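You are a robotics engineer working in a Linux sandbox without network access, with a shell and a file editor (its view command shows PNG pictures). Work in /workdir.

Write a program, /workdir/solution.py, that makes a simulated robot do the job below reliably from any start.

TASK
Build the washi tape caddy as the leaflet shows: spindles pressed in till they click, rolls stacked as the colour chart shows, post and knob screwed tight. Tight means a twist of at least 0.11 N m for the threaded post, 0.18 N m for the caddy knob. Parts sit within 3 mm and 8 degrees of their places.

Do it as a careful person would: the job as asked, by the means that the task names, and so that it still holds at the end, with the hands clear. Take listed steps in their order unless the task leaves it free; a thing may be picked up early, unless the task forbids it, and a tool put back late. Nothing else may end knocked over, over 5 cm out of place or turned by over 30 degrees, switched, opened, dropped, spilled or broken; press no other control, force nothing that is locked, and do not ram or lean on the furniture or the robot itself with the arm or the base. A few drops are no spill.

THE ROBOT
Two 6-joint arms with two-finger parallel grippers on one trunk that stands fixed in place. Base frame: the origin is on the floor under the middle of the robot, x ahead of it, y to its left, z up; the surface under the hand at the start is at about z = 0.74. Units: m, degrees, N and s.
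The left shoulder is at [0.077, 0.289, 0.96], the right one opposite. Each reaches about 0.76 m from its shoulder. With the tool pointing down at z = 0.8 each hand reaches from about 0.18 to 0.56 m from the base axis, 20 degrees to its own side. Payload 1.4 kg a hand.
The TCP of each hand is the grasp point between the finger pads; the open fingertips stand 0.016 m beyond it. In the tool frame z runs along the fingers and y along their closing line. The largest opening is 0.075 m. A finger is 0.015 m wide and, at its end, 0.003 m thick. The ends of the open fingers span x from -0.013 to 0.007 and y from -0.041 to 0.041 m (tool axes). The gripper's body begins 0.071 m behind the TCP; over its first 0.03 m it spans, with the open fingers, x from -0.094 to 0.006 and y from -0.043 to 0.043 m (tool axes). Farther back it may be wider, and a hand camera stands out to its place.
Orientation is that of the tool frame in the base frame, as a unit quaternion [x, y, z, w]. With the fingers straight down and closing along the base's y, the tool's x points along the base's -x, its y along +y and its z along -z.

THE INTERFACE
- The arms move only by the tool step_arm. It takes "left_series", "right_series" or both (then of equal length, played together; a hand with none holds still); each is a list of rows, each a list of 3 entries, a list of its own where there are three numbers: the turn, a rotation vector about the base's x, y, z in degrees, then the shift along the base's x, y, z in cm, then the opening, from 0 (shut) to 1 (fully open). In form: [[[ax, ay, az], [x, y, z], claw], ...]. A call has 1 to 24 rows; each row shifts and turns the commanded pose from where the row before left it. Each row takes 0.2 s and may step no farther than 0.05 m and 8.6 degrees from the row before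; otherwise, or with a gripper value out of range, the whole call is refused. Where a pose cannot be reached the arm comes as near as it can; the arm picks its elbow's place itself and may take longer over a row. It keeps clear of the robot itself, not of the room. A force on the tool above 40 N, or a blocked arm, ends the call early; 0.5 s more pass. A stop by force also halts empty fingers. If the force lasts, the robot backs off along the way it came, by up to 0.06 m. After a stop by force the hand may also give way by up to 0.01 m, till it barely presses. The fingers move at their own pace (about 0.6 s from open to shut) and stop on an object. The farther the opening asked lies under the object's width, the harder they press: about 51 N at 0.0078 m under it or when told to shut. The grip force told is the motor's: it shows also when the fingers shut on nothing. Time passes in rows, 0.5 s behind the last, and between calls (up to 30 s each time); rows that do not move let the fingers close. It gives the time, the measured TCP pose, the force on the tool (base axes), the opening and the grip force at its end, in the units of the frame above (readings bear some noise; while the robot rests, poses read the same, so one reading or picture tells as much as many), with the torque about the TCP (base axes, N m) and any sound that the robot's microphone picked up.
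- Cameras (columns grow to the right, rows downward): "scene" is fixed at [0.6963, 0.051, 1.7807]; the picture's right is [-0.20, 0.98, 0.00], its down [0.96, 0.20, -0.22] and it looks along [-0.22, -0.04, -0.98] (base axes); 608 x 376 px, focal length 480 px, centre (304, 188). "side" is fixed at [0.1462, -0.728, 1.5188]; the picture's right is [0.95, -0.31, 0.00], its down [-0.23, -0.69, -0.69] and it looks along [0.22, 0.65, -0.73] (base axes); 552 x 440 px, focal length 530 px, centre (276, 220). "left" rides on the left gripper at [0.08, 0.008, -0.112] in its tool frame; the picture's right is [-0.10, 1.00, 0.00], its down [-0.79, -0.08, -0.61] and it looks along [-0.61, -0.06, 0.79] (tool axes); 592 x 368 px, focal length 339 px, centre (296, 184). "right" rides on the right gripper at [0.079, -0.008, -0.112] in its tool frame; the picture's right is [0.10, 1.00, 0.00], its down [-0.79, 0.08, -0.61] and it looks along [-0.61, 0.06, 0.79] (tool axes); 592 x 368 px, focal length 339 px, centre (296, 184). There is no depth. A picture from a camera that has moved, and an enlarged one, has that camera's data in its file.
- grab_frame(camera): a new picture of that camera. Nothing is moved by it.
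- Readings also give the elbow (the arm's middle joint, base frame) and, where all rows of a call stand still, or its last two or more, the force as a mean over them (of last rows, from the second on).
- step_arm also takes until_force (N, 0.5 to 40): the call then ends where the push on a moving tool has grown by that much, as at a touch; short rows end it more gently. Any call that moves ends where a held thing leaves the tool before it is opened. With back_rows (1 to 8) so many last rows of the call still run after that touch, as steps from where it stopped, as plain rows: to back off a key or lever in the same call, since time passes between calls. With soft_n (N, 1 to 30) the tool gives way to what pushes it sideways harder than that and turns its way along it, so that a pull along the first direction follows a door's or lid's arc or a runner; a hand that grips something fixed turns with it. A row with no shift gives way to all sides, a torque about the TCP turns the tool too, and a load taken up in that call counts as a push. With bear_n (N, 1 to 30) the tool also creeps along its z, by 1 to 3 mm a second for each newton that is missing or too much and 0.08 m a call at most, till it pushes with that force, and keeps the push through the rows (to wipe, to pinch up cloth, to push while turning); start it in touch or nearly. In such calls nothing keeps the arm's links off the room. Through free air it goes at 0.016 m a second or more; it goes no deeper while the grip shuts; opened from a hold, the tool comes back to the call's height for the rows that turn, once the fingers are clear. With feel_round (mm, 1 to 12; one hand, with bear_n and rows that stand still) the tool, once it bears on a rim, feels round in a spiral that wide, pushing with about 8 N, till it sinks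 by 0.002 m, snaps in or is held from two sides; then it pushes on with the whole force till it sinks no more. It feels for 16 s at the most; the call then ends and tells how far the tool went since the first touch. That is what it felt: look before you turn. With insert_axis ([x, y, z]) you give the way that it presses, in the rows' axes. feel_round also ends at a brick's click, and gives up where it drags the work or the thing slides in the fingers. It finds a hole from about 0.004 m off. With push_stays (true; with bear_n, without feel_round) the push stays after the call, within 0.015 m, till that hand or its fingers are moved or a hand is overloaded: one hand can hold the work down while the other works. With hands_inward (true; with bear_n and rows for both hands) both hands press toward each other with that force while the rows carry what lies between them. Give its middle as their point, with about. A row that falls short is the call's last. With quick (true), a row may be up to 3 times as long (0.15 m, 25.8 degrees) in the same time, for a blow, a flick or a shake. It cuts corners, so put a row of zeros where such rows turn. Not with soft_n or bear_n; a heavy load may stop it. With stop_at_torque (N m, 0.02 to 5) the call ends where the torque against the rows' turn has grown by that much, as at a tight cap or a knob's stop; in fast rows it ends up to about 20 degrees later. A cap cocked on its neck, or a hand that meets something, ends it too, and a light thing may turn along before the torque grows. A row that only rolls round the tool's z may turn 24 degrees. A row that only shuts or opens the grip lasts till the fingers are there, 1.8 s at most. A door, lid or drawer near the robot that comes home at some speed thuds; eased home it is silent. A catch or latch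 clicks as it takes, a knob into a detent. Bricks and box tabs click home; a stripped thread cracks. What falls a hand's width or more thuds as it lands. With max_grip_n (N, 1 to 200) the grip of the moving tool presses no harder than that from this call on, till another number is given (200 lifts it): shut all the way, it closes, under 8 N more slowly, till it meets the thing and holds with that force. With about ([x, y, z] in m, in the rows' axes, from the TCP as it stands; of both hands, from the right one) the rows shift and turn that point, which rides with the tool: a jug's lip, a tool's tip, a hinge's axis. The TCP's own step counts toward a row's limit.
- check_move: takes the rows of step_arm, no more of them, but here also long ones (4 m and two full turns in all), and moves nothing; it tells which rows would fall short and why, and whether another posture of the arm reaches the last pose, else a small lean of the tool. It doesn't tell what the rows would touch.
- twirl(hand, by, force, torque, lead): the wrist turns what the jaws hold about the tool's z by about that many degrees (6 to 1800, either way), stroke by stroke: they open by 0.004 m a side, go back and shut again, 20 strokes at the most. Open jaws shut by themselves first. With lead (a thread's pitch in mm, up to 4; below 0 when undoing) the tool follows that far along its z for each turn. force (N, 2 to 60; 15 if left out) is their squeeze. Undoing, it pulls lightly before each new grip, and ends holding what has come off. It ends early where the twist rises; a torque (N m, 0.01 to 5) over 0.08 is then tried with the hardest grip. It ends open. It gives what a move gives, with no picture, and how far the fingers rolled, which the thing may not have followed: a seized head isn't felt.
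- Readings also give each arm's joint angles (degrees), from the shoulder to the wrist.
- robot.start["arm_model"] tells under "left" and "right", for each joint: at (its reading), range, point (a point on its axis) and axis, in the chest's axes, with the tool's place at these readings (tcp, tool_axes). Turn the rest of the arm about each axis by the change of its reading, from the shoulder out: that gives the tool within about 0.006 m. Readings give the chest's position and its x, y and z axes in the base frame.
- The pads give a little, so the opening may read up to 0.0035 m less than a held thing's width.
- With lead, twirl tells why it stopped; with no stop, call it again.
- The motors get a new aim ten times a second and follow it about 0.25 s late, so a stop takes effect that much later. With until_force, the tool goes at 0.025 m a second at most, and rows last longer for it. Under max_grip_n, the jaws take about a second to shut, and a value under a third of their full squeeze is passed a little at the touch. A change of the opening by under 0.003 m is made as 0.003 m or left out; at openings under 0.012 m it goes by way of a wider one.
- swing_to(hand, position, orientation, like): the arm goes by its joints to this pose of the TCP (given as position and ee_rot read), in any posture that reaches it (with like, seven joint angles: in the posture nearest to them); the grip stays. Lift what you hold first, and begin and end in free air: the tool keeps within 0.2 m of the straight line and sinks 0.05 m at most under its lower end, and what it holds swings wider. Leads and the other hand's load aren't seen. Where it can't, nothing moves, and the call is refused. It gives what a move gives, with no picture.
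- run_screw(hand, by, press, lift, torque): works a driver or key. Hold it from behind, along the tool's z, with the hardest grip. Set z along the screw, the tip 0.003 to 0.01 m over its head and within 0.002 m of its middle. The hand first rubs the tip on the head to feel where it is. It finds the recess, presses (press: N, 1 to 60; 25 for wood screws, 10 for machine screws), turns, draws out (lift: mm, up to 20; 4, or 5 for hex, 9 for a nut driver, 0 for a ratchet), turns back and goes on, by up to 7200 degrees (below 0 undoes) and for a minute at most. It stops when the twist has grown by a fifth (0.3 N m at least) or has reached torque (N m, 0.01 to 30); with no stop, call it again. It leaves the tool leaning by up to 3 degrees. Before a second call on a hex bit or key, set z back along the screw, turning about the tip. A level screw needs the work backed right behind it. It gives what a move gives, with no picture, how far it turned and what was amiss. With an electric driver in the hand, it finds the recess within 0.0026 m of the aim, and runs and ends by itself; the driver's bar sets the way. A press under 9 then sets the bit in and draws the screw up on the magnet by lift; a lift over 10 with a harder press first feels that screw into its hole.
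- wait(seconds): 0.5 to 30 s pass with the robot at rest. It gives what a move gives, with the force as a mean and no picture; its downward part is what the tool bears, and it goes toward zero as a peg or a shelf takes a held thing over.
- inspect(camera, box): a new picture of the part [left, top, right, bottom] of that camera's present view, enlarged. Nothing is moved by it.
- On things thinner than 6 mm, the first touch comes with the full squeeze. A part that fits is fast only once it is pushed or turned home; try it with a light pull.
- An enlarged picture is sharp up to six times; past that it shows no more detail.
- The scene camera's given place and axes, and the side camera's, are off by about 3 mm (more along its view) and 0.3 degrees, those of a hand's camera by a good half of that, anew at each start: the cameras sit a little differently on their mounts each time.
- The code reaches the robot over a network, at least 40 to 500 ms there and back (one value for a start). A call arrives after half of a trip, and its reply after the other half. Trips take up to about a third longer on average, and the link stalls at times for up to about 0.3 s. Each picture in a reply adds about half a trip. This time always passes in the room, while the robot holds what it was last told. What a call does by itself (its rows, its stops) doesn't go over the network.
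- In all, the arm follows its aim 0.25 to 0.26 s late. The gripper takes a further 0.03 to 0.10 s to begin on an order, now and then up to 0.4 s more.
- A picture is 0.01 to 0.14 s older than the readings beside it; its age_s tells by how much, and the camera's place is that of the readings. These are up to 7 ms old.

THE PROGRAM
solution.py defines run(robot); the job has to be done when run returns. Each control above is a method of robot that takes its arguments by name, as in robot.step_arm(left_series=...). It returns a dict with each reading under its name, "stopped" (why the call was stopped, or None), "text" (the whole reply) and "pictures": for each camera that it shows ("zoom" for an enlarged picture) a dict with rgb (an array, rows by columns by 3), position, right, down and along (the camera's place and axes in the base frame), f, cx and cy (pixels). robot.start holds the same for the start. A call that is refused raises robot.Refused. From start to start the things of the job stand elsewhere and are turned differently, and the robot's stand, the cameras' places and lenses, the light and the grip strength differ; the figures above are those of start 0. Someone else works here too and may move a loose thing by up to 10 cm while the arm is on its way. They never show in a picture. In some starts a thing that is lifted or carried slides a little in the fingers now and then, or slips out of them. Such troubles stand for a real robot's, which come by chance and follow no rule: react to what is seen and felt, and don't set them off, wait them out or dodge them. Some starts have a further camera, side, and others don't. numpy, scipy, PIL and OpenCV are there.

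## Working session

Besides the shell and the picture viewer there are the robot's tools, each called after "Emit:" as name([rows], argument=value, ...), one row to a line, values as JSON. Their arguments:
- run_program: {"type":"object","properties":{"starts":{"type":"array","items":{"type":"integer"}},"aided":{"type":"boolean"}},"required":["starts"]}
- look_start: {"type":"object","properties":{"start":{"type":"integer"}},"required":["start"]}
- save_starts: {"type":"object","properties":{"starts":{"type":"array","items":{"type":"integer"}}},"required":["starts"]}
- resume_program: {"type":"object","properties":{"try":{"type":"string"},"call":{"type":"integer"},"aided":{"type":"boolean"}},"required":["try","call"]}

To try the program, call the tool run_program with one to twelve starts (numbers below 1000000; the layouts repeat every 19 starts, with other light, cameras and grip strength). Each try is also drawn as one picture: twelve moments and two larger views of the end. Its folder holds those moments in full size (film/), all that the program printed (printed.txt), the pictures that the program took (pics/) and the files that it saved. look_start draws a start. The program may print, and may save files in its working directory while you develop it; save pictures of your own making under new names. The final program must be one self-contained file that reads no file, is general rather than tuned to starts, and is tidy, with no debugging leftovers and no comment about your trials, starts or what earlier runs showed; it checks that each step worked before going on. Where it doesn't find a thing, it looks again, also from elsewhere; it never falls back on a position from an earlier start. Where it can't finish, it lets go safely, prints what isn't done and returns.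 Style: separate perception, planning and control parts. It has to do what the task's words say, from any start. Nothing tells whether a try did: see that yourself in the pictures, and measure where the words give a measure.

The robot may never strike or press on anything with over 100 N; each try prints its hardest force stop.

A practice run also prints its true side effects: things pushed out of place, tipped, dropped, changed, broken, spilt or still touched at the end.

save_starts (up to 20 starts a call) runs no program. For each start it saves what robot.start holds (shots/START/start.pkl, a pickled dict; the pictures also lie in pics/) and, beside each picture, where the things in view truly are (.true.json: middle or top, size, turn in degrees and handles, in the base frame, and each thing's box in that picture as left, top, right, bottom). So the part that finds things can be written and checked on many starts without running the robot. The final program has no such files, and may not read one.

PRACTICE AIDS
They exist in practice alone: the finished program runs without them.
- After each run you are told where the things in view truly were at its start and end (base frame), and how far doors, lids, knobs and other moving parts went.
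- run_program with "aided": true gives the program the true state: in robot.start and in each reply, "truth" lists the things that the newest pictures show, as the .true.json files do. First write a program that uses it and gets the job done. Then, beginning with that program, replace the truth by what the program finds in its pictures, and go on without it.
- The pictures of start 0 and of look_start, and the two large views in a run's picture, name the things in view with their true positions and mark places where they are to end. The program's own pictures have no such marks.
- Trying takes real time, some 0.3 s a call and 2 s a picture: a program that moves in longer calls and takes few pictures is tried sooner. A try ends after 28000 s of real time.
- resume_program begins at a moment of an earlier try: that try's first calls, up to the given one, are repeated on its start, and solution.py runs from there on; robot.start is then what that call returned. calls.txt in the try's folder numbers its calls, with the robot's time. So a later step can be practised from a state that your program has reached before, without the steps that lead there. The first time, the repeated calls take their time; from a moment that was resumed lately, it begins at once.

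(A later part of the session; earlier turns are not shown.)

```bash
cd /workdir; cat src/50_plan.py
```

```text
# ======================================================================================
# PLANNING
# ======================================================================================

class Step:
    """One step of the leaflet: a part and its seat on the base.

    On its way down the part has to find a peg or a hole at each of the entries. They, and the
    height clear at which it is free of everything, are in MM above the seat. It finds them from
    as far aside as its play, and then sinks past them by more than its bite.
    """

    HOVER = 20 * MM
    PLAY = {POST: 1.2 * MM, SPINDLE: 1.2 * MM, ROLL: 4.5 * MM, PLATE: 1.6 * MM, KNOB: 1.2 * MM}

    def __init__(self, name, shape, seat, entries, clear=None, colour=None):
        self.name, self.shape, self.seat, self.colour = name, shape, frame(seat), colour
        self.entries, self.clear = np.array(entries) * MM, (clear or entries[0]) * MM
        self.lift, self.play = self.clear + self.HOVER, self.PLAY[shape]
        self.bite = -0.5 * MM if shape is KNOB else 1.5 * MM
        self.part, self.fastened, self.failures = None, False, []


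def leaflet_steps(chart):
    sockets = {stack: heading(angle) * SOCKET_RADIUS for stack, angle in SOCKETS.items()}
    steps = [Step("post", POST, np.zeros(3), [9.5])]
    steps += [Step(f"{stack} spindle", SPINDLE, socket, [10]) for stack, socket in sockets.items()]
    steps += [Step(f"{colour} roll", ROLL, socket + Z * level * ROLL_HEIGHT, [66 - 15 * level], 74 - 15 * level, colour)
              for stack, socket in sockets.items() for level, colour in enumerate(chart[stack])]
    return steps + [Step("plate", PLATE, Z * POST_HEIGHT, [16, 8]),
                    Step("knob", KNOB, Z * (POST_HEIGHT + PLATE.thickness), [8])]


def room(balls, obstacles):
    """The least gap between the things about and each set of balls (x, y, z, radius).

    The surfaces that parts rest on count as a little farther: fingertips have to go near them.
    """
    flat = balls.reshape(-1, 4)
    gaps = np.minimum(flat[:, 2] - flat[:, 3] - TABLE_HEIGHT + 2 * MM, 0.03)
    for part in obstacles:
        near = np.flatnonzero(((flat[:, :3] - part.middle) ** 2).sum(1) < (part.shape.extent + 0.03 + flat[:, 3]) ** 2)
        if len(near):
            allowance = 2 * MM * (part.shape in (MAT, CHART, BASE)) - 6 * MM * (part.shape in (BENCH, LEAFLET))
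            gaps[near] = np.minimum(gaps[near], part.gap(flat[near, :3]) - flat[near, 3] + allowance)
    return gaps.reshape(balls.shape[:-1]).min(-1)


def placed(poses, balls):
    """Balls in the tool's frame, at each of the tool's poses."""
    points = balls[:, :3] @ np.swapaxes(poses[..., :3, :3], -1, -2) + poses[..., None, :3, 3]
    return np.concatenate([points, np.broadcast_to(balls[:, 3:], points.shape[:-1] + (1,))], -1)


def raised(poses, height):
    return shifted(poses, Z * height)


def spins(angles):
    """Turns about z, as poses."""
    return np.array([frame(rotation=turn(Z * angle)) for angle in angles])


class Grasps:
    """The ways to hold a shape, as poses of the tool in the shape's frame.

    Each may be turned about the shape's axis by any of the turns, which changes nothing
    for the shape.
    """

    def __init__(self, shape, width, squeeze, points, pad, leans, floor=-100, turns=36, slides=(0,), push=0):
        """points: (x, z, cost) on the shape, which meet the fingers at the tool's z = pad; all in MM.

        The fingertips stay above the height floor of the shape. It may be let go short of its
        seat by any of the slides, and at its seat the hand must be able to press with push (N).
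        """
        self.width, self.squeeze, self.push, self.screws = width * MM, squeeze, push, shape in (POST, KNOB)
        self.turns, self.slides = spins(np.arange(turns) * 2 * np.pi / turns), np.array(slides) * MM
        tips = np.array([(-7, 0, 16), (5.5, 0, 16)]) * MM
        holds, costs = [], []
        for (x, z, cost), lean in itertools.product(points, leans):
            hold = frame(np.array([x, 0, z]) * MM, tool_turn(0, lean * DEG)) @ frame(np.array([1, 0, -pad]) * MM)
            hold = raised(hold, max(floor * MM - apply(hold, tips)[:, 2].min(), 0))
            if (shape.gap(apply(hold, Gripper.BULK[:, :3])) - Gripper.BULK[:, 3]).min() > 0:
                holds.append(frame(rotation=turn(Z * np.pi * (x < 0))) @ hold)
                costs.append(cost + abs(lean) / 100 + 0.6 * (push > 0 and abs(lean) > 50))
        self.holds, self.costs = np.array(holds), np.array(costs)


ALL_ROUND = [*range(-135, -44, 10), *range(0, 76, 5), *range(85, 136, 10)]
GRASPS = {
    ROLL: Grasps(ROLL, 40, 15, [(0, 9, 0), (0, 12.5, 0.6)], 9, range(-30, 56, 5), floor=2, slides=(0, 14, 28)),
    SPINDLE: Grasps(SPINDLE, 23, 45, [(0, 44, 0), (0, 54, 0.3), (0, 33, 0.1), (0, 22, 0.6)], 9, ALL_ROUND, push=22),
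    POST: Grasps(POST, 20, 45, [(0, 48, 0), (0, 34, 0.4)], 10, ALL_ROUND, push=10),
    KNOB: Grasps(KNOB, 32, 30, [(0, 22, 0)], 7, ALL_ROUND, push=10),
    PLATE: Grasps(PLATE, 32, 30, [(32, 4, 0), (-32, 4, 0), (43, 4, 0.4), (-43, 4, 0.4)], 10, range(-30, 56, 5),
                  floor=-2.5, turns=3),
}


class Stances:
    """The poses from which one arm can hold a part where it is, and what each costs."""

    LEAST_SLACK, LEAST_ROOM, EASY = 2.5 * DEG, 3 * MM, 2.5

    def __init__(self, calibration, part, obstacles, lift, margin, holds=None, turns=None, push=0):
        """The hand comes down by lift, its fingers open by margin on each side of the part."""
        grasps = GRASPS[part.shape]
        holds, turns = grasps.holds if holds is None else holds, grasps.turns if turns is None else turns
        self.poses = part.pose @ turns[None] @ holds[:, None]
        self.costs, self.surcharges = np.full(self.poses.shape[:2], np.inf), np.zeros(len(holds))
        usable = np.flatnonzero((abs(self.poses[..., 2, 1]) < 0.45) & (self.poses[..., 2, 2] < -0.2))
        poses = self.poses.reshape(-1, 4, 4)[usable]
        lifted = shifted(poses, Z * (lift - turns[usable % len(turns), 2:3, 3]))
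        postures = [calibration.joints(poses), calibration.joints(lifted)]
        if push:
            postures.append(postures[0] + calibration.linkage.wind_up(postures[0], push))
        slack = np.min([calibration.slack(joints) for joints in postures], axis=0)
        usable, poses, slack = (values[slack > self.LEAST_SLACK] for values in (usable, poses, slack))
        if len(usable):
            obstacles = [other for other in obstacles if length(other.middle - part.middle) < 0.27 + other.shape.extent]
            gaps = room(placed(poses, Gripper.balls(grasps.width + 2 * margin)), obstacles)
            cramped = np.minimum(1.5 * np.exp(-(gaps - self.LEAST_ROOM) / (2.5 * MM)), 100)
            self.costs.flat[usable] = cramped + 3 * np.exp(-slack / (6 * DEG)) + (poses[:, 2, 1] / 0.3) ** 2
            self.costs += turns[:, 2, 3] / (10 * MM)

    @property
    def best(self):
        """For each hold, the cost of its best turn."""
        return self.costs.min(1) + self.surcharges

    def pose(self, hold):
        return self.poses[hold, self.costs[hold].argmin()]


class Transfer:
    """How one hand takes a part on: the tool's pose at the part, and what it all costs.

    stop is a pose on the mat where the part has to be laid down first, or None.
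    """

    def __init__(self, hand, pick, cost, stop=None):
        self.hand, self.pick, self.cost, self.stop = hand, pick, cost, stop


class Planner:
    """Chooses hands, grasps and ways among the things of a scene."""

    PICK_LIFT, PICK_MARGIN, PLACE_MARGIN = 45 * MM, 6 * MM, 3 * MM
    FAIR_COST, RELAY_COST, WORST_COST = 5.0, 1.5, 40.0
    SIDE_LIMIT = 0.63

    def __init__(self, scene, calibrations):
        self.scene, self.calibrations = scene, calibrations
        self.fixtures, self.lookouts, self.idlers, self.watchers = [ROBOT_BENCH], {}, {}, {}

    @property
    def base(self):
        return self.scene.the(BASE).pose

    def take_stock(self):
        """Notes what stays on the table for good."""
        self.fixtures = [ROBOT_BENCH, leaflet_behind(self.scene.the(MAT))]
        self.fixtures += [Part(POST_PIN, post.pose) for post in self.scene.all(POST)]
        self.fixtures += [Part(PLATE_RISER, plate.pose) for plate in self.scene.all(PLATE)]
        self.choose_lookouts()

    def choose_lookouts(self):
        """Notes where each arm waits and watches while the other works."""
        for hand, other in zip(HANDS, HANDS[::-1]):
            linkage = self.calibrations[hand].linkage
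            self.lookouts[hand] = joints = self.lookout(hand, self.base[:3, 3] + Z * 0.1)
            balls = np.r_[linkage.balls(joints), placed(linkage.tool(joints), Gripper.balls(0.05)[::3])]
            self.idlers[other] = Part(Cluster(balls + [0, 0, 0, 0.04]), np.eye(4))
            self.watchers[other] = (linkage.tool(joints) @ linkage.CAMERA)[:3]

    def obstacles(self, *but):
        return [part for part in self.scene.parts if part not in but] + self.fixtures

    # ---- Grasps

    def picks(self, hand, part, pose, holds=None):
        """The stances for taking a part up from a pose, or for laying it down there."""
        return Stances(self.calibrations[hand], part.at(pose), self.obstacles(part) + [self.idlers[hand]],
                       self.PICK_LIFT, self.PICK_MARGIN, holds)

    def places(self, hand, part, step, holds=None):
        """The stances for putting a part on its seat."""
        grasps = GRASPS[part.shape]
        releases = np.concatenate([raised(grasps.turns, slide) for slide in grasps.slides
                                   if slide == 0 or slide < step.entries[-1] - 7 * MM])
        stances = Stances(self.calibrations[hand], part.at(self.base @ step.seat), self.obstacles(part), step.lift,
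                          self.PLACE_MARGIN, holds, releases, grasps.push)
        if grasps.screws:
            stances.surcharges = np.maximum(30 / ((stances.costs < Stances.EASY).sum(1) + 0.5) - 2, 0)
        return stances

    def release(self, hand, part, step, grip):
        """The part's pose for letting it go from a grip, if it has one; in the other hand's sight if may be."""
        grasps, stances = GRASPS[part.shape], self.places(hand, part, step, inverse(grip)[None])
        if stances.best[0] > self.WORST_COST:
            return None
        skin = apply(grip, part.shape.skin(12 * MM))
        for k, pose in enumerate(stances.poses[0]):
            if not grasps.screws and stances.costs[0, k] < self.WORST_COST:
                stances.costs[0, k] += 1.5 * Gripper(pose, grasps.width).hides(apply(pose, skin), self.watchers[hand]).mean()
        note("place", stances.best[0], "lean", angle_between(stances.pose(0)[:3, 2], -Z) / DEG)
        return stances.pose(0) @ grip

    def hold_costs(self, hand, step):
        """What each hold costs in itself; more if it is like one that has failed again at this step."""
        grasps = GRASPS[step.shape]
        leans = np.arccos(-grasps.holds[:, 2, 2])
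        return grasps.costs + sum(2.5 * (abs(leans - np.arccos(-hold[2, 2])) < 12 * DEG) + 0.5
                                  for failed, hold in step.failures[1:] if failed == hand)

    def choose(self, parts, step):
        """The part that is easiest to bring to the step's seat, and its next move."""
        for relay in (False, True):
            part, transfer = min(((part, self.transfer(part, step, relay)) for part in parts), key=lambda pair: pair[1].cost)
            if transfer.cost < self.FAIR_COST:
                break
        return part, transfer

    def transfer(self, part, step, relay):
        """The next move of a part: to its seat, or with relay to a place from which it can get there."""
        costs = {hand: self.hold_costs(hand, step) for hand in HANDS}
        picks = {hand: self.picks(hand, part, part.pose) for hand in HANDS}
        places = {hand: self.places(hand, part, step) for hand in HANDS}

        def cheapest(first, second):
            totals = {hand: first[hand].best + second[hand].best + costs[hand] for hand in HANDS}
            hand = min(HANDS, key=lambda hand: totals[hand].min())
            return Transfer(hand, first[hand].pose(totals[hand].argmin()), totals[hand].min())

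        direct = best = cheapest(picks, places)
        least = sum(min((ends[hand].best + costs[hand]).min() for hand in HANDS) for ends in (picks, places))
        for stop in self.stops(part) if relay else ():
            between = {hand: self.picks(hand, part, stop) for hand in HANDS}
            there, onward = cheapest(picks, between), cheapest(between, places)
            cost = max(there.cost, onward.cost) + self.RELAY_COST
            if cost < best.cost and onward.cost < max(self.FAIR_COST, direct.cost / 2):
                best = Transfer(there.hand, there.pick, cost, stop)
            if best.cost < max(self.FAIR_COST, least):
                break
        return best

    def regrip(self, part, step):
        """How to take hold of a part that stands on its seat but isn't home."""
        places = {hand: self.places(hand, part, step) for hand in HANDS}
        totals = {hand: places[hand].best + self.hold_costs(hand, step) for hand in HANDS}
        hand = min(HANDS, key=lambda hand: totals[hand].min())
        pick = places[hand].pose(totals[hand].argmin())
        hold = GRASPS[part.shape].holds[totals[hand].argmin()]
        return Transfer(hand, shifted(pick, part.pose[:3, 3] - (pick @ inverse(hold))[:3, 3]), totals[hand].min())

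    def stroke(self, hand, part, hold, sweep):
        """The angles from its present pose through which a hand can turn an upright part clockwise, by up to sweep."""
        angles = np.arange(200, -161, -4) * DEG
        costs = Stances(self.calibrations[hand], part, self.obstacles(part), 12 * MM, self.PICK_MARGIN,
                        hold[None], spins(angles), GRASPS[part.shape].push).costs[0]
        near = (costs + abs(angles) / (20 * DEG)).argmin()
        blocked = np.r_[-1, np.flatnonzero(costs > min(max(Stances.EASY, costs[near] + 0.5), self.WORST_COST)), len(angles)]
        angles = angles[blocked[blocked <= near].max() + 1:blocked[blocked >= near].min()]
        spare = max(len(angles) - int(sweep / (4 * DEG)), 0) // 2
        return angles[spare:len(angles) - spare]

    def landing(self, hand, part, grip, stops):
        """The tool's pose for laying a held part down at one of the stops, and that stop; None if there is none.

        Where the grip doesn't let the part lie flat, it is let go just above the stop, or leaning on one end.
        """
        for rise, tilt in ((0, 0), (8, 0), (0, 30), (0, 60), (0, 85), (20, 0)):
            options = []
            for stop in stops:
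                foot = apply(stop, Z * part.shape.cylinders[:, 3].min())
                pose = twist(np.r_[np.cross(stop[:3, 2], Z) * tilt * DEG, Z * rise * MM], foot) @ stop
                options.append((self.picks(hand, part, pose, inverse(grip)[None]), stop))
                if options[-1][0].best[0] < Stances.EASY:
                    break
            options = [option for option in options if option[0].best[0] < self.WORST_COST]
            if options:
                stances, stop = min(options, key=lambda option: option[0].best[0])
                note("set down", part.name, stop[:3, 3], stances.best[0], rise, tilt)
                return stances.pose(0), stop
        return None

    def stops(self, part):
        """Poses in which a part may be set down on the mat, the roomiest first."""
        mat, shape = self.scene.the(MAT), part.shape
        others = [other for other in self.obstacles(part) if other.shape not in (MAT, CHART)]
        spots = np.array([(x, y, mat.pose[2, 3] + 8 * MM)
                          for x in np.arange(0.27, 0.6, 0.015) for y in np.arange(-0.3, 0.301, 0.015)])
        gaps = np.min([other.gap(spots) for other in others], axis=0)
        rim = np.min(MAT.size[:2] / 2 - abs(apply(inverse(mat.pose), spots)[:, :2]), axis=1)
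        merits = np.minimum(gaps - shape.extent, 0.03) - 0.1 * np.linalg.norm(spots[:, :2] - [0.4, 0], axis=1)
        merits[(gaps < 0.6 * shape.extent + 8 * MM) | (rim < 0.5 * shape.extent + 6 * MM)] = -np.inf
        lying = shape is SPINDLE or (shape is POST and part.axis[2] < 0.5)
        for _ in range(10):
            spot = spots[merits.argmax()]
            if np.isfinite(merits.max()):
                ways = (90, 12) if lying else (0, 4, 120) if shape is PLATE else (0,)
                for pose in resting_poses(shape, *ways):
                    pose = shifted(pose, np.r_[spot[:2], mat.pose[2, 3] - TopView.LEVEL])
                    skin = apply(pose, shape.skin(6 * MM))
                    if min(other.gap(skin).min() for other in others) > 8 * MM:
                        yield pose
            merits[np.linalg.norm(spots - spot, axis=1) < 0.05] = -np.inf

    # ---- Ways

    def way_out(self, hand, pose, height):
        """Where open fingers go to leave an upright part: upwards, and backwards if the arm is too short."""
        calibration, back = self.calibrations[hand], np.cross(Z, pose[:3, 1])
        back *= np.sign(back @ (calibration.linkage.origin - pose[:3, 3]))
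        poses = np.array([shifted(pose, height * (up * Z + share * back))
                          for up in (1, 0.6) for share in (0, 0.25, 0.5, 0.8)])
        return poses[np.minimum(calibration.slack(calibration.joints(poses)), Stances.LEAST_SLACK).argmax()]

    def route(self, hand, start, goal, balls, obstacles):
        """Joint readings from start to goal: straight where there is room, else in an arch."""
        calibration, share = self.calibrations[hand], np.linspace(0, 1, 81)[:, None]
        linkage, routes = calibration.linkage, []
        low = np.minimum(linkage.LOWEST + 3 * DEG, np.minimum(start, goal))
        high = np.maximum(linkage.HIGHEST - 3 * DEG, np.maximum(start, goal))
        arches = [(rise, way) for rise in (6, 12, 19, 28, 40)
                  for way in ((0, -1, 0, 0.5, 0, 0), (0, -1.6, 1, 0.5, 0, 0), (0, 0, -1.6, 0.8, 0, 0))]
        for rise, way in [(0, np.zeros(6)), *arches]:
            eased = share * share * (3 - 2 * share)
            joints = start + eased * (goal - start) + np.sin(np.pi * share).clip(0) ** 0.8 * rise * DEG * np.array(way)
            joints = np.clip(joints, low, high)
            angles = joints[::2] + calibration.offsets
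            poses = calibration.stand @ linkage.tool(angles)
            gaps = np.min([room(placed(poses, balls), obstacles), room(linkage.balls(angles), obstacles),
                           self.SIDE_LIMIT - abs(poses[:, 1, 3]), linkage.camera_gap(joints[::2]) + 22 * MM], axis=0)
            gone = np.r_[0, np.cumsum(np.linalg.norm(np.diff(poses[:, :3, 3], axis=0), axis=1))]
            needed = np.minimum(np.minimum(gaps[0] + 0.25 * gone, gaps[-1] + 0.25 * (gone[-1] - gone)), 27 * MM) - 2 * MM
            routes.append(((gaps - needed).min(), joints))
            if routes[-1][0] >= 0:
                break
        return max(routes, key=lambda route: route[0])[1]

    # ---- Places to look from

    def parking(self, hand):
        """Joint readings at which the arm is out of the scene camera's way."""
        linkage = self.calibrations[hand].linkage
        yaw = 95 * DEG * np.sign(linkage.origin[1])
        return linkage.joints(frame(np.r_[(linkage.origin + 0.17 * heading(yaw))[:2], 1.0], tool_turn(yaw, 0)))

    def lookout(self, hand, target):
        """Joint readings at which the hand's camera watches a place from the arm's own side."""
        calibration = self.calibrations[hand]
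        side, poses = np.sign(calibration.linkage.origin[1]), []
        for x, z in itertools.product(np.arange(0.2, 0.52, 0.03), (1.0, 1.04)):
            eye = np.array([x, side * np.clip(side * target[1] + 0.48, 0.44, 0.55), z])
            sight = target - eye
            lean = angle_between(sight, -Z) - 30 * DEG
            rotation = tool_turn(bearing(sight), lean)
            poses.append(frame(eye - rotation @ calibration.camera[:3, 3], rotation))
        poses = np.array(poses)
        joints = calibration.joints(poses)
        merits = np.minimum(calibration.slack(joints), 12 * DEG) + 0.2 * poses[:, 0, 3]
        return joints[merits.argmax()]

    def overviews(self, hand):
        """Joint readings at which the hand's camera looks down on the table, where it is then, and where it looks."""
        calibration = self.calibrations[hand]
        side = np.sign(calibration.linkage.origin[1])
        grid = itertools.product(np.arange(0.25, self.base[0, 3] + 0.04, 0.05), np.arange(-0.14, 0.43, 0.08), (0.92, 0.96),
                                 np.arange(-150, 151, 30) * DEG, np.arange(-30, 51, 20) * DEG)
        poses = np.array([frame((x, side * y, z), tool_turn(yaw, lean)) for x, y, z, yaw, lean in grid])
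        joints = calibration.linkage.joints(poses)
        eyes, sights = poses[:, :3] @ np.r_[calibration.camera[:3, 3], 1], poses[:, :3, :3] @ [-0.4, 0, 0.92]
        hits = eyes + sights * (self.base[2, 3] - eyes[:, 2:]) / np.minimum(sights[:, 2:], -0.01)
        usable = (calibration.linkage.slack(joints) > 10 * DEG) & (sights[:, 2] < -0.3) & (eyes[:, 0] < self.base[0, 3] + 0.1)
        return joints[usable], eyes[usable], hits[usable]

    def calibration_stances(self, hand, count):
        """Joint readings, as unlike as may be, at which the hand's camera sees the parts from above."""
        joints, _, hits = self.overviews(hand)
        joints = joints[(abs(hits[:, 0] - self.base[0, 3] + 0.05) < 0.15) & (abs(hits[:, 1] - self.base[1, 3]) < 0.3)]
        scaled = joints / [1, 0.7, 0.7, 0.7, 0.8, 1.4]
        chosen = [np.linalg.norm(scaled - scaled.mean(0), axis=1).argmin()]
        while len(chosen) < count:
            chosen.append(np.linalg.norm(scaled[:, None] - scaled[chosen], axis=2).min(1).argmax())
        return joints[chosen]

    def search_stance(self, hand, target):
        """Joint readings at which the hand's camera looks at a place on the table as steeply as may be."""
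        joints, eyes, hits = self.overviews(hand)
        misses = np.linalg.norm((hits - target)[:, :2], axis=1) + 0.3 * np.linalg.norm((eyes - target)[:, :2], axis=1)
        return joints[(misses + 0.02 * abs(joints[:, 5])).argmin()]
```

```bash
cd /workdir; cat src/80_job.py src/25_linkage.py src/10_head.py; cat x_3.py x_dev.py
```

```text
class Job:
    """Goes through the steps of the leaflet, and puts right what goes wrong."""

    ATTEMPTS = 7
    HOME = {POST: 1.0 * MM, SPINDLE: 1.0 * MM, ROLL: 2.5 * MM, PLATE: 2.0 * MM, KNOB: 1.3 * MM}

    def __init__(self, robot):
        self.bench = Workbench(robot)
        self.hands, self.steps = Handling(self.bench), []

    def prepare(self):
        """Finds the parts, reads the chart and calibrates the arms."""
        bench, scene = self.bench, self.bench.scene
        chart = None
        for _ in range(3):
            if chart is None or not scene.all(BASE):
                views = bench.survey(Search.USUAL)
                chart = read_chart(scene, views, bench.own_parts()) if scene.all(CHART) else None
        if not scene.all(BASE):
            raise Mishap("the base is not found")
        base = scene.the(BASE)
        base.pose = frame(base.pose[:3, 3], turn(Z * wrap(bearing(base.pose[:3, 0]), 120 * DEG)))
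        bench.assembly = [base]
        bench.planner.take_stock()
        note("parts", len(scene.parts), chart)
        for arm in bench.arms.values():
            for view, gripper in bench.calibrate(arm):
                if Search.lacks(scene, Search.USUAL):
                    Search.within_sight(scene, view, gripper).run(Search.USUAL)
                if chart is None and scene.all(CHART):
                    chart = read_chart(scene, [view], [gripper])
            note("calibration", len(arm.calibration.sightings), arm.calibration.offsets / DEG, len(scene.parts))
        bench.search_closely(Search.USUAL)
        bench.planner.take_stock()
        if chart is None:
            raise Mishap("the colour chart can't be read")
        self.steps = leaflet_steps(chart)

    def work(self):
        while self.steps:
            step = self.steps[0]
            for attempt in range(self.ATTEMPTS):
                try:
                    note("STEP", step.name, self.bench.link.reply["time"])
                    if attempt:
                        self.recover(step)
                    self.perform(step)
                    break
                except Mishap as mishap:
                    note("MISHAP", mishap)
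                    trouble = mishap
                    step.failures += [self.hands.last_hold] * (self.hands.last_hold is not None)
            else:
                raise trouble
            self.bench.assembly.append(step.part)
            self.steps.pop(0)
            ckpt(self, len(self.bench.assembly) - 1)

    def perform(self, step):
        """Does a step, or what is left of it, and checks that the part is home."""
        bench, hands = self.bench, self.hands
        if step.part is None:
            arm = hands.fetch(step)
            release = hands.present(arm, step)
            hands.engage(arm, step, release)
        else:
            seat = bench.base.pose @ step.seat
            if step.part.pose[2, 3] - seat[2, 3] < self.HOME[step.shape] and (step.fastened or not GRASPS[step.shape].push):
                return
            arm = hands.grasp(step.part, bench.planner.regrip(step.part, step), step.lift + 10 * MM)
            if arm is None:
                raise Mishap(f"the {step.name} has moved")
            release = inverse(bench.base.pose) @ step.part.pose
            release[:3, 3] = step.seat[:3, 3]
        make_fast = {POST: hands.screw_home, KNOB: hands.screw_home, SPINDLE: hands.press_home}
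        make_fast.get(step.shape, hands.slide_home)(arm, step, release)
        step.part.pose = hands.over(step, release, 0)
        if not bench.see_seated(step.part, step, bench.both_views(arm, step.part)) < self.HOME[step.shape]:
            raise Mishap(f"the {step.name} is not seen to be home")

    def empty_hands(self, step):
        """Lets go of what is on its seat, lays down what else is held, and lifts the hands clear."""
        bench = self.bench
        for arm in bench.arms.values():
            arm.rows = []
            if arm.held is None or arm.held is step.part or not arm.spans(arm.held.shape):
                if arm.asked == 0:
                    arm.lead(arm.wanted[None])
                    arm.queue()
                    arm.open(min(max(arm.opening, GRASPS[step.shape].width) + 8 * MM, Gripper.FULL_OPENING))
            rise = bench.base.pose[2, 3] + 0.12 - arm.pose[2, 3]
            if arm.held:
                rise = min(rise + 0.03, 25 * MM)
            if rise > 5 * MM:
                arm.move(bench.planner.way_out(arm.hand, arm.pose, rise), pace=0.012)
            if arm.held:
                self.hands.set_down(arm, bench.planner.stops(arm.held))

    def recover(self, step):
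        """Frees the hands, and finds out anew where the base and the loose parts are."""
        bench, scene = self.bench, self.bench.scene
        self.empty_hands(step)
        scene.parts = [part for part in scene.parts if part in bench.assembly or part is not self.hands.handled]
        bench.find_assembly()
        if step.part and self.on_seat(step):
            return
        loose = [part for part in scene.parts if part not in bench.assembly and part.shape not in (MAT, CHART)]
        scene.parts = [part for part in scene.parts if part not in loose]
        views = bench.survey(Search.USUAL)
        Search.restore(scene, loose)
        wanted = [kind for kind in Search.USUAL + Search.FALLEN if kind[0] is step.shape]
        if self.lacks(step):
            Search(scene, views, bench.own_parts(), phantoms=bench.phantoms).run(wanted)
        if self.lacks(step) and not self.on_seat(step):
            bench.search_closely(wanted)

    def lacks(self, step):
        """Whether fewer parts of the step's kind are known than the steps that are left need."""
        needed = [other for other in self.steps if (other.shape, other.colour) == (step.shape, step.colour)]
        return len(self.bench.loose(step)) < len(needed)

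    def on_seat(self, step):
        """Looks from both sides whether the step's part stands on its seat, and notes it if so."""
        bench = self.bench
        part = Part(step.shape, bench.base.pose @ step.seat, step.colour)
        for arm in bench.arms.values():
            bench.post_lookout(arm)
        views = [bench.watch(arm, [part.at(raised(part.pose, step.entries[0]))]) for arm in bench.arms.values()]
        views = [view for view in views if view]
        if views and np.isfinite(bench.see_seated(part, step, views)):
            bench.scene.parts.append(part)
            step.part = self.hands.handled = part
        else:
            step.part, step.fastened = None, False
        return step.part is not None


def tool_turn(yaw, lean):
    """The tool's rotation with its fingers leaning from straight down towards the bearing yaw."""
    return turn(Z * yaw) @ turn(Y * (np.pi - lean))


class Linkage:
    """One arm. Its joints are yaw, shoulder, elbow, wrist pitch, wrist side and roll."""

    SHOULDER_OUT, UPPER_ARM, FOREARM, WRIST, HAND, SIDESTEP = 0.02, 0.264, 0.2522, 0.074, 0.166, 0.044
    CRANK = 13.75 * DEG
    LOWEST = np.array([-140, -60, 36, -88, -88, -118]) * DEG
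    HIGHEST = np.array([140, 115, 175, 88, 88, 118]) * DEG
    STIFFNESS = np.array([350, 340, 250, 17, 11, 10])  # N m per radian
    CAMERA, CAMERA_ROOM = np.array([0.08, 0, -0.112, 1]), 0.09

    def __init__(self, origin):
        self.origin = np.asarray(origin, float)

    def joints(self, poses):
        """The joint angles for tool poses; the arm is stretched out straight where it is too short."""
        x, z = poses[..., :3, 0], poses[..., :3, 2]
        wrist = poses[..., :3, 3] - self.HAND * z - self.SIDESTEP * x - self.origin
        yaw = np.arctan2(wrist[..., 1], wrist[..., 0])
        outward = around(yaw)
        side = np.arcsin(np.clip((z * np.cross(Z, outward)).sum(-1), -1, 1))
        pitch = np.arctan2((z * outward).sum(-1), z[..., 2]) % (2 * np.pi)
        out = (wrist * outward).sum(-1) - self.SHOULDER_OUT - self.WRIST * np.sin(pitch)
        up = wrist[..., 2] - self.WRIST * np.cos(pitch)
        a, b = self.UPPER_ARM, self.FOREARM
        cosine = (out ** 2 + up ** 2 - a * a - b * b) / (2 * a * b)
        bend = np.arccos(np.clip(cosine, -1, 1))
        shoulder = np.arctan2(out, up) - np.arctan2(b * np.sin(bend), a + b * np.cos(bend))
        elbow = bend + self.CRANK
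        unrolled = np.cos(pitch)[..., None] * outward - np.sin(pitch)[..., None] * Z
        roll = np.arctan2((x * np.cross(z, unrolled)).sum(-1), (x * unrolled).sum(-1))
        return np.stack([yaw, shoulder, elbow, pitch - shoulder - elbow, side, roll], -1)

    def bones(self, joints):
        """The places of the shoulder, the elbow and the two wrist joints."""
        yaw, shoulder, elbow, pitch = np.moveaxis(joints, -1, 0)[:4]
        outward = around(yaw)
        points = [self.origin + self.SHOULDER_OUT * outward]
        for size, slope in ((self.UPPER_ARM, shoulder), (self.FOREARM, shoulder + elbow - self.CRANK),
                            (self.WRIST, shoulder + elbow + pitch)):
            points.append(points[-1] + size * (np.sin(slope)[..., None] * outward + np.cos(slope)[..., None] * Z))
        return np.stack(points, -2)

    def balls(self, joints):
        """Balls that outline the links."""
        bones = self.bones(joints)
        points = [bones[..., k, :] + share * (bones[..., k + 1, :] - bones[..., k, :])
                  for k, count in enumerate((6, 6, 2)) for share in np.arange(1, count + 1) / count]
        points = np.stack(points, -2)
        return np.concatenate([points, np.full(points.shape[:-1] + (1,), 0.048)], -1)

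    def tool(self, joints):
        """The tool poses at joint angles."""
        outward = around(joints[..., 0])
        pitch, side, roll = joints[..., 1:4].sum(-1, keepdims=True), joints[..., 4:5], joints[..., 5:6]
        z = np.cos(side) * (np.sin(pitch) * outward + np.cos(pitch) * Z) + np.sin(side) * np.cross(Z, outward)
        unrolled = np.cos(pitch) * outward - np.sin(pitch) * Z
        x = np.cos(roll) * unrolled + np.sin(roll) * np.cross(z, unrolled)
        poses = np.zeros(joints.shape[:-1] + (4, 4))
        position = self.bones(joints)[..., 3, :] + self.HAND * z + self.SIDESTEP * x
        poses[..., :3, :] = np.stack([x, np.cross(z, x), z, position], -1)
        poses[..., 3, 3] = 1
        return poses

    def wind_up(self, joints, push):
        """How far past these angles the soft joints have to aim for the pads to press down with push (N)."""
        nudges = 1e-4 * np.eye(7, 6, -1)
        heights = self.tool(joints[..., None, :] + nudges)[..., 2, :] @ [0, 0, 9 * MM, 1]
        return push * (heights[..., :1] - heights[..., 1:]) / 1e-4 / self.STIFFNESS

    def camera_gap(self, joints):
        """How much nearer to the upper arm the hand's camera may come."""
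        shoulder, elbow = np.moveaxis(self.bones(joints), -2, 0)[:2]
        camera, upper = self.tool(joints)[..., :3, :] @ self.CAMERA - shoulder, unit(elbow - shoulder)
        along = np.clip((camera * upper).sum(-1, keepdims=True), 0, self.UPPER_ARM)
        return np.linalg.norm(camera - along * upper, axis=-1) - self.CAMERA_ROOM

    def slack(self, joints):
        """The angle that is left to the nearest limit; below zero past it or out of reach."""
        limits = np.minimum(joints - self.LOWEST, self.HIGHEST - joints).min(-1)
        return np.minimum(limits, self.camera_gap(joints) / 0.15)


"""Builds the washi tape caddy: post, spindles, rolls, plate and knob.

The file has four parts. GEOMETRY holds the shapes of the parts and of the gripper.
PERCEPTION finds those shapes in pictures. PLANNING chooses grasps and ways.
CONTROL moves the arms, and checks each step of the leaflet before it goes on.
Poses are 4 x 4 matrices, lengths are in metres unless they are marked MM.
"""
import functools
import itertools

import cv2
import numpy as np
from scipy.optimize import least_squares, linear_sum_assignment
from scipy.spatial import ConvexHull
from scipy.spatial.transform import Rotation

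cv2.setNumThreads(1)

MM = 0.001
DEG = np.pi / 180
X, Y, Z = np.eye(3)
HANDS = ("left", "right")


def which(robot):
    import glob
    p = np.array(robot.start['pictures']['scene']['position'])
    for f in glob.glob('/workdir/shots/*/start.pkl'):
        if length(np.array(pickle.load(open(f, 'rb'))['pictures']['scene']['position']) - p) < 1e-4: return int(f.split('/')[-2])
    return -1
class Finished(BaseException): pass
LADDERS = {5: KNOB, 3: KNOB}
_recover = Job.recover
def recover(J, step):
    if LOG.getvalue().count('MISHAP') > 7: raise Finished
    _recover(J, step)
Job.recover = recover
def ladder(H, arm, step, height):
    if LADDERS.get(ID) is not step.shape: return
    bench, grasps = H.bench, GRASPS[step.shape]
    for rep, sq in enumerate((30, 38)):
        joints = arm.joints_at(H.turn_back(arm, step, height, 50 * DEG))
        arm.lead(joints[:1]); arm.asked = 0.0; arm.queue(); arm.lead(joints[:1], 0.015, 12); arm.finish(max_grip_n=sq)
        p0 = arm.pose; note('LADDER', rep, arm.opening, arm.told('wrist_force'), arm.told('torque'))
        for k in range(1, min(len(joints), 9)):
            arm.lead(joints[k:k + 1], push=12, ease=0); arm.queue(); stopped = arm.play()
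            note('  rolled', 4 * k, dif(arm.pose, p0), stopped, arm.told('wrist_force'), arm.told('torque'), bench.link.reply.get('heard'))
            if stopped: break
        arm.lead(arm.wanted[None], 0.02); arm.queue(); arm.open(grasps.width + 12 * MM)
        view = bench.watch(bench.other(arm), [step.part], 56 * DEG)
        if view: bench.see_seated(step.part, step, [view])
def experiment(robot):
    global ID
    ID = which(robot) if getattr(robot.robot, 'replay', False) is not True else -1
    J = Job(robot); J.prepare(); ckpt(J, 0)
    try: J.work(); J.bench.park()
    except Finished: pass
    finally: print('left', len(J.steps), 't', J.bench.link.reply['time'], [l[:90] for l in LOG.getvalue().split('\n') if 'MISHAP' in l or 'WARN' in l][:8])
# ---------------- dev harness
import pickle, io, traceback, time, os, sys
np.set_printoptions(precision=2, suppress=True, linewidth=200)
SHAPES = {s.name: s for s in (MAT, CHART, BASE, RACK, PLATE, ROLL, POST, SPINDLE, KNOB, BENCH, LEAFLET)}
class Rec:
    def __init__(s, robot, first=0):
        s.robot, s.start, s.Refused, s.log, s.n = robot, robot.start, robot.Refused, [('start', {}, s.pack(robot.start))], first
    def pack(s, r):
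        r = dict(r); r['pictures'] = {k: dict(p, rgb=cv2.imencode('.png', np.ascontiguousarray(p['rgb']), [cv2.IMWRITE_PNG_COMPRESSION, 1])[1]) for k, p in (r.get('pictures') or {}).items()}; return r
    def __getattr__(s, name):
        def f(**a):
            s.n += 1; r = getattr(s.robot, name)(**a); s.log.append((name, a, s.pack(r)))
            extra = [l for l in r['text'].split('\n') if not l.startswith(('time', 'left_', 'right_', 'chest', 'left joints', 'right joints'))]
            if name not in ('grab_frame', 'inspect') and (extra or r['stopped']): LOG.write(f'   [{s.n}] {r["stopped"]} {extra}\n')
            return r
        return f
LOG = io.StringIO(); REC = None
def fmt(w):
    if isinstance(w, Fit): return f'sup={w.support:.2f}/{w.seen} d={dif(w.motion @ frame(apply(inverse(w.motion), w.pivot)), frame(apply(inverse(w.motion), w.pivot)))} sd={np.sqrt(np.diag(w.covariance)) / UN}'
    if isinstance(w, float): return f'{w:.4g}'
    return str(w)
UN = np.r_[[DEG] * 3, [MM] * 3]
def dif(a, b): return difference(a, b) / UN
def note(*words): LOG.write(f'[{REC.n if REC else 0}] ' + ' '.join(map(fmt, words)) + '\n')
class Pk(pickle.Pickler):
    def persistent_id(s, o):
        if isinstance(o, Rec): return 'robot'
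        if isinstance(o, Shape) and SHAPES.get(o.name) is o: return o.name
    def reducer_override(s, o):
        if isinstance(o, type) and globals().get(o.__name__) is o and o.__module__ == Pk.__module__: return eval, (f'__import__("builtins").DEVG["{o.__name__}"]',)
        return NotImplemented
class Un(pickle.Unpickler):
    def persistent_load(s, i): return REC if i == 'robot' else SHAPES[i]
import builtins; builtins.DEVG = globals()
def ckpt(obj, name):
    if getattr(REC.robot, 'replay', False) is not True:
        Pk(open(f'ck_{name}.pkl', 'wb')).dump((REC.n, obj))
    note('CKPT', name, 'cpu', time.process_time())
def load(path):
    REC.n, obj = Un(open(path, 'rb')).load(); return obj
def run(robot):
    global REC
    REC = Rec(robot)
    try: experiment(REC)
    except Exception: print(traceback.format_exc()[-900:])
    finally:
        if getattr(robot, 'replay', False) is not True:
            pickle.dump(REC.log, open('record.pkl', 'wb')); open('notes.txt', 'w').write(LOG.getvalue())
        print('calls', REC.n, 'cpu', round(time.process_time()))
```

```bash
cd /workdir; cat tmp/nt.sh; grep -n -A22 LADDER runs/014_start5/notes.txt | cut -c1-230 | head -50
```

```text
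#!/bin/bash
# nt.sh run from to [pattern to exclude]
sed 's/ sd=\[[^]]*\]//' /workdir/runs/$1/notes.txt | awk -v a=$2 -v b=$3 '{ if (match($0,/\[[0-9]+\]/)) { n=substr($0,RSTART+1,RLENGTH-2)+0; if (n>=a && n<=b) print } }' | grep -v "${4:-anchor}" | cut -c1-${5:-200}
466:[607] LADDER 0 0.0304 [4.2, -2.1, 12.6] [0.01, -0.03, 0.03]
467-[608]   rolled 4 [ 0.07  0.07 -1.84 -0.   -0.11 -0.04] None [-2.2, 2.1, 9.7] [0.09, -0.1, 0.3] None
468-[609]   rolled 8 [ 0.11  0.2  -5.56  0.   -0.12  0.01] None [-1.5, 1.8, 10.7] [0.02, -0.05, 0.36] None
469-[610]   rolled 12 [ 0.14  0.33 -9.16  0.01 -0.13 -0.04] None [-2.1, 2.2, 10.1] [-0.08, -0.13, 0.4] None
470-[611]   rolled 16 [  0.18   0.31 -13.05   0.02  -0.05   0.02] None [2.0, 0.2, 11.8] [-0.06, -0.05, 0.42] None
471-[612]   rolled 20 [  0.16   0.53 -17.28   0.32  -0.26  -0.24] None [-3.0, 3.6, 9.9] [-0.12, -0.07, 0.48] None
472-[613]   rolled 24 [ -0.13   0.16 -21.51   1.06  -0.38  -0.28] None [1.1, 0.1, 10.5] [-0.03, -0.07, 0.39] None
473-[614]   rolled 28 [ -0.14  -0.1  -25.11   1.38  -0.61  -0.48] None [2.7, 0.2, 12.0] [-0.09, -0.01, 0.42] None
474-[615]   rolled 32 [ -0.09   0.1  -28.86   1.48  -0.64  -0.74] None [-2.7, 2.6, 10.2] [-0.07, -0.09, 0.5] None
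475-[617]   follow sup=0.52/1299 d=[-0.    0.   -1.83 -0.06 -0.48 -0.02] sd=[0.02 0.02 0.16 0.1  0.2  0.05]
476-[617]   seated sup=0.70/50 d=[ 0.07  0.23  0.    0.01 -0.02 -3.65] sd=[0.25 0.23 0.25 0.11 0.24 0.1 ] [-0.06  0.    0.35]
477:[619] LADDER 1 0.0304 [-4.4, 3.5, 10.9] [-0.31, -0.16, 0.02]
478-[620]   rolled 4 [-0.36 -0.23 -1.2  -0.06  0.09  0.08] None [4.3, -2.7, 14.2] [0.13, -0.05, 0.51] None
479-[621]   rolled 8 [-0.32  0.14 -4.79  0.03 -0.1  -0.  ] None [-3.3, 2.4, 10.9] [-0.02, -0.07, 0.55] None
480-[622]   rolled 12 [-0.39  0.39 -8.54  0.25 -0.1  -0.15] None [-3.6, 3.2, 11.3] [-0.1, -0.08, 0.54] None
481-[623]   rolled 16 [ -0.45  -0.07 -12.89   0.27  -0.25  -0.13] None [2.3, -0.1, 12.9] [-0.13, -0.05, 0.52] None
482-[624]   rolled 20 [ -0.67  -0.29 -16.58   0.81  -0.36  -0.29] None [3.3, 0.5, 12.6] [-0.13, 0.02, 0.54] None
483-[625]   rolled 24 [ -0.62   0.16 -20.24   1.5   -0.65  -0.49] None [-2.1, 2.8, 9.6] [-0.13, -0.07, 0.55] None
484-[626]   rolled 28 [ -0.47   0.01 -24.19   1.4   -0.49  -0.83] None [-4.4, 3.3, 10.1] [-0.06, -0.26, 0.66] None
485-[627]   rolled 32 [ -0.21  -0.03 -28.03   1.39  -0.64  -0.59] None [3.3, -0.5, 12.1] [-0.03, 0.0, 0.65] None
486-[629]   follow sup=0.57/1291 d=[-0.    0.   -2.61  1.23  1.58 -0.01] sd=[0.02 0.02 0.16 0.1  0.19 0.05]
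487-[629]   seated sup=0.71/48 d=[ 0.1   0.25  0.    0.02 -0.02 -3.19] sd=[0.25 0.23 0.25 0.1  0.24 0.1 ] [-0.06  0.01  0.81]
488-[631]   follow sup=0.58/1295 d=[ 0.    0.   -0.02 -0.04  0.03 -0.  ] sd=[0.02 0.02 0.16 0.1  0.19 0.05]
489-[632]   anchor left sup=0.48/603 d=[-0.23  0.08 -0.13 -0.16 -2.64 -0.1 ] sd=[0.13 0.09 0.08 0.11 0.14 0.26]
490-[632]   seated sup=0.70/213 d=[ 0.07 -0.03  0.   -0.25 -0.12 -3.28] sd=[0.22 0.22 0.25 0.12 0.14 0.15] [-0.24 -0.09  0.72]
491-[632] CKPT 18 cpu 193.9
```

```bash
cd /workdir; cat tmp/calls.py; grep -n -B12 -A12 "out of reach" runs/014_start3/notes.txt | cut -c1-330 | head -70
```

```text
import sys; sys.path.insert(0,'/workdir')
from replay import *
from scipy.spatial.transform import Rotation as Ro
np.set_printoptions(precision=1,suppress=True,linewidth=200)
G=program(); log=pickle.load(open(sys.argv[1]+'/record.pkl','rb')); a,b=int(sys.argv[2]),int(sys.argv[3])
rd=lambda r,h: G['frame'](r[h+'_position'],Ro.from_quat(r[h+'_ee_rot']).as_matrix())
cmd={h:rd(log[0][2],h) for h in G['HANDS']}
for k,(name,arg,r) in enumerate(log):
    if name!='step_arm': continue
    for h in G['HANDS']:
        rows=arg.get(h+'_series')
        if not rows: continue
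        for t,d,c in rows: cmd[h]=G['stepped'](cmd[h],np.r_[np.radians(t),np.array(d)/100])
        if r['stopped']: cmd[h]=rd(r,h)
        L=G['Linkage']([.06,.3 if h=='left' else -.3,.96])
        if a<=k<=b: print(k,h[0],len(rows),'pos',np.array(r[h+'_position'])*1000,'q',np.degrees(L.joints(rd(r,h))),'cmd-q',np.degrees(L.joints(cmd[h])-L.joints(rd(r,h))),'cmd-p',(cmd[h][:3,3]-rd(r,h)[:3,3])*1000,'F',r[h+'_wrist_force'],'w',r[h+'_grip_width'],(r['stopped'] or '')[:30],[l for l in r['text'].split('\n') if 'reach' in l or 'short' in l])
240-[310]   anchor left sup=0.55/601 d=[-0.46 -0.16  0.23 -2.79 -1.65  0.93] sd=[0.14 0.09 0.08 0.08 0.2  0.14]
241-[310]   held sup=0.78/210 d=[ 0.48  0.19  0.   -0.45  0.53  0.31] sd=[0.23 0.23 1.   0.14 0.26 0.13] near 9.186 8.961 0.02494
242-[312]   follow sup=0.78/868 d=[ 0.    0.   -0.06  0.03 -0.14 -0.01] sd=[0.02 0.02 0.12 0.11 0.17 0.05]
243-[313]   anchor left sup=0.60/501 d=[ 0.04 -0.03  0.18 -0.61 -0.17 -0.15] sd=[0.16 0.08 0.06 0.06 0.15 0.1 ]
244-[313]   held sup=0.76/211 d=[-0.04  0.14 -0.   -0.15  0.33  0.06] sd=[0.24 0.24 1.   0.14 0.25 0.13] near 8.849 7.982 0.03338
245-[313] peck 0 before [ -1.11  -0.18  -0.16  -0.97  -5.23 -25.52] after [-0.14  0.31 -0.32  1.52  0.61 -5.31] aside [0. 0.] [0.3, -0.1, 1.9]
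246-[314] slid [-0.12 -0.   -0.5   0.82 -0.22  0.7 ] [1.8, -0.1, 2.8]
247-[317]   follow sup=0.76/896 d=[-0.    0.    0.04 -0.13 -0.28 -0.01] sd=[0.02 0.02 0.11 0.11 0.18 0.05]
248-[318]   anchor left sup=0.55/714 d=[ 0.22  0.05 -0.09  0.33  0.67  0.7 ] sd=[0.14 0.09 0.09 0.1  0.22 0.14]
249-[318]   seated sup=0.80/90 d=[  0.28   0.61  -0.     1.61  -0.93 -33.01] sd=[0.45 0.46 1.5  0.14 0.23 0.18] [ 1.53 -0.9  -0.01]
250-[318] CKPT 9 cpu 85.4
251-[318] STEP orange roll 569.3
252:   [320] None ["right hand out of reach, approached as far as the arm can: row 22 (row 22: the arm would meet the robot's body; short by 0.012 m and 2.0 degrees)"]
253:[320] MISHAP the right arm was stopped: out of reach
254-[320] STEP orange roll 580.1
255:   [321] None ["right hand out of reach, approached as far as the arm can: row 2 (row 2: the arm would meet the robot's body; short by 0.008 m and 0.0 degrees)"]
256:[321] MISHAP the right arm was stopped: out of reach
257-[321] STEP orange roll 581.1
258:   [322] None ["right hand out of reach, approached as far as the arm can: row 1 (row 1: the arm would meet the robot's body; short by 0.003 m and 1.0 degrees)"]
259:[322] MISHAP the right arm was stopped: out of reach
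260-[322] STEP orange roll 581.9
261:   [323] None ["right hand out of reach, approached as far as the arm can: row 1 (row 1: the arm would meet the robot's body; short by 0.003 m and 1.0 degrees)"]
262:[323] MISHAP the right arm was stopped: out of reach
263-[323] STEP orange roll 582.7
264:   [324] None ["right hand out of reach, approached as far as the arm can: row 1 (row 1: the arm would meet the robot's body; short by 0.004 m and 1.0 degrees)"]
265:[324] MISHAP the right arm was stopped: out of reach
266-[324] STEP orange roll 583.5
267:   [325] None ["right hand out of reach, approached as far as the arm can: row 1 (row 1: the arm would meet the robot's body; short by 0.004 m and 1.0 degrees)"]
268:[325] MISHAP the right arm was stopped: out of reach
269-[325] STEP orange roll 584.3
270:   [326] None ["right hand out of reach, approached as far as the arm can: row 1 (row 1: the arm would meet the robot's body; short by 0.004 m and 1.0 degrees)"]
271:[326] MISHAP the right arm was stopped: out of reach
```

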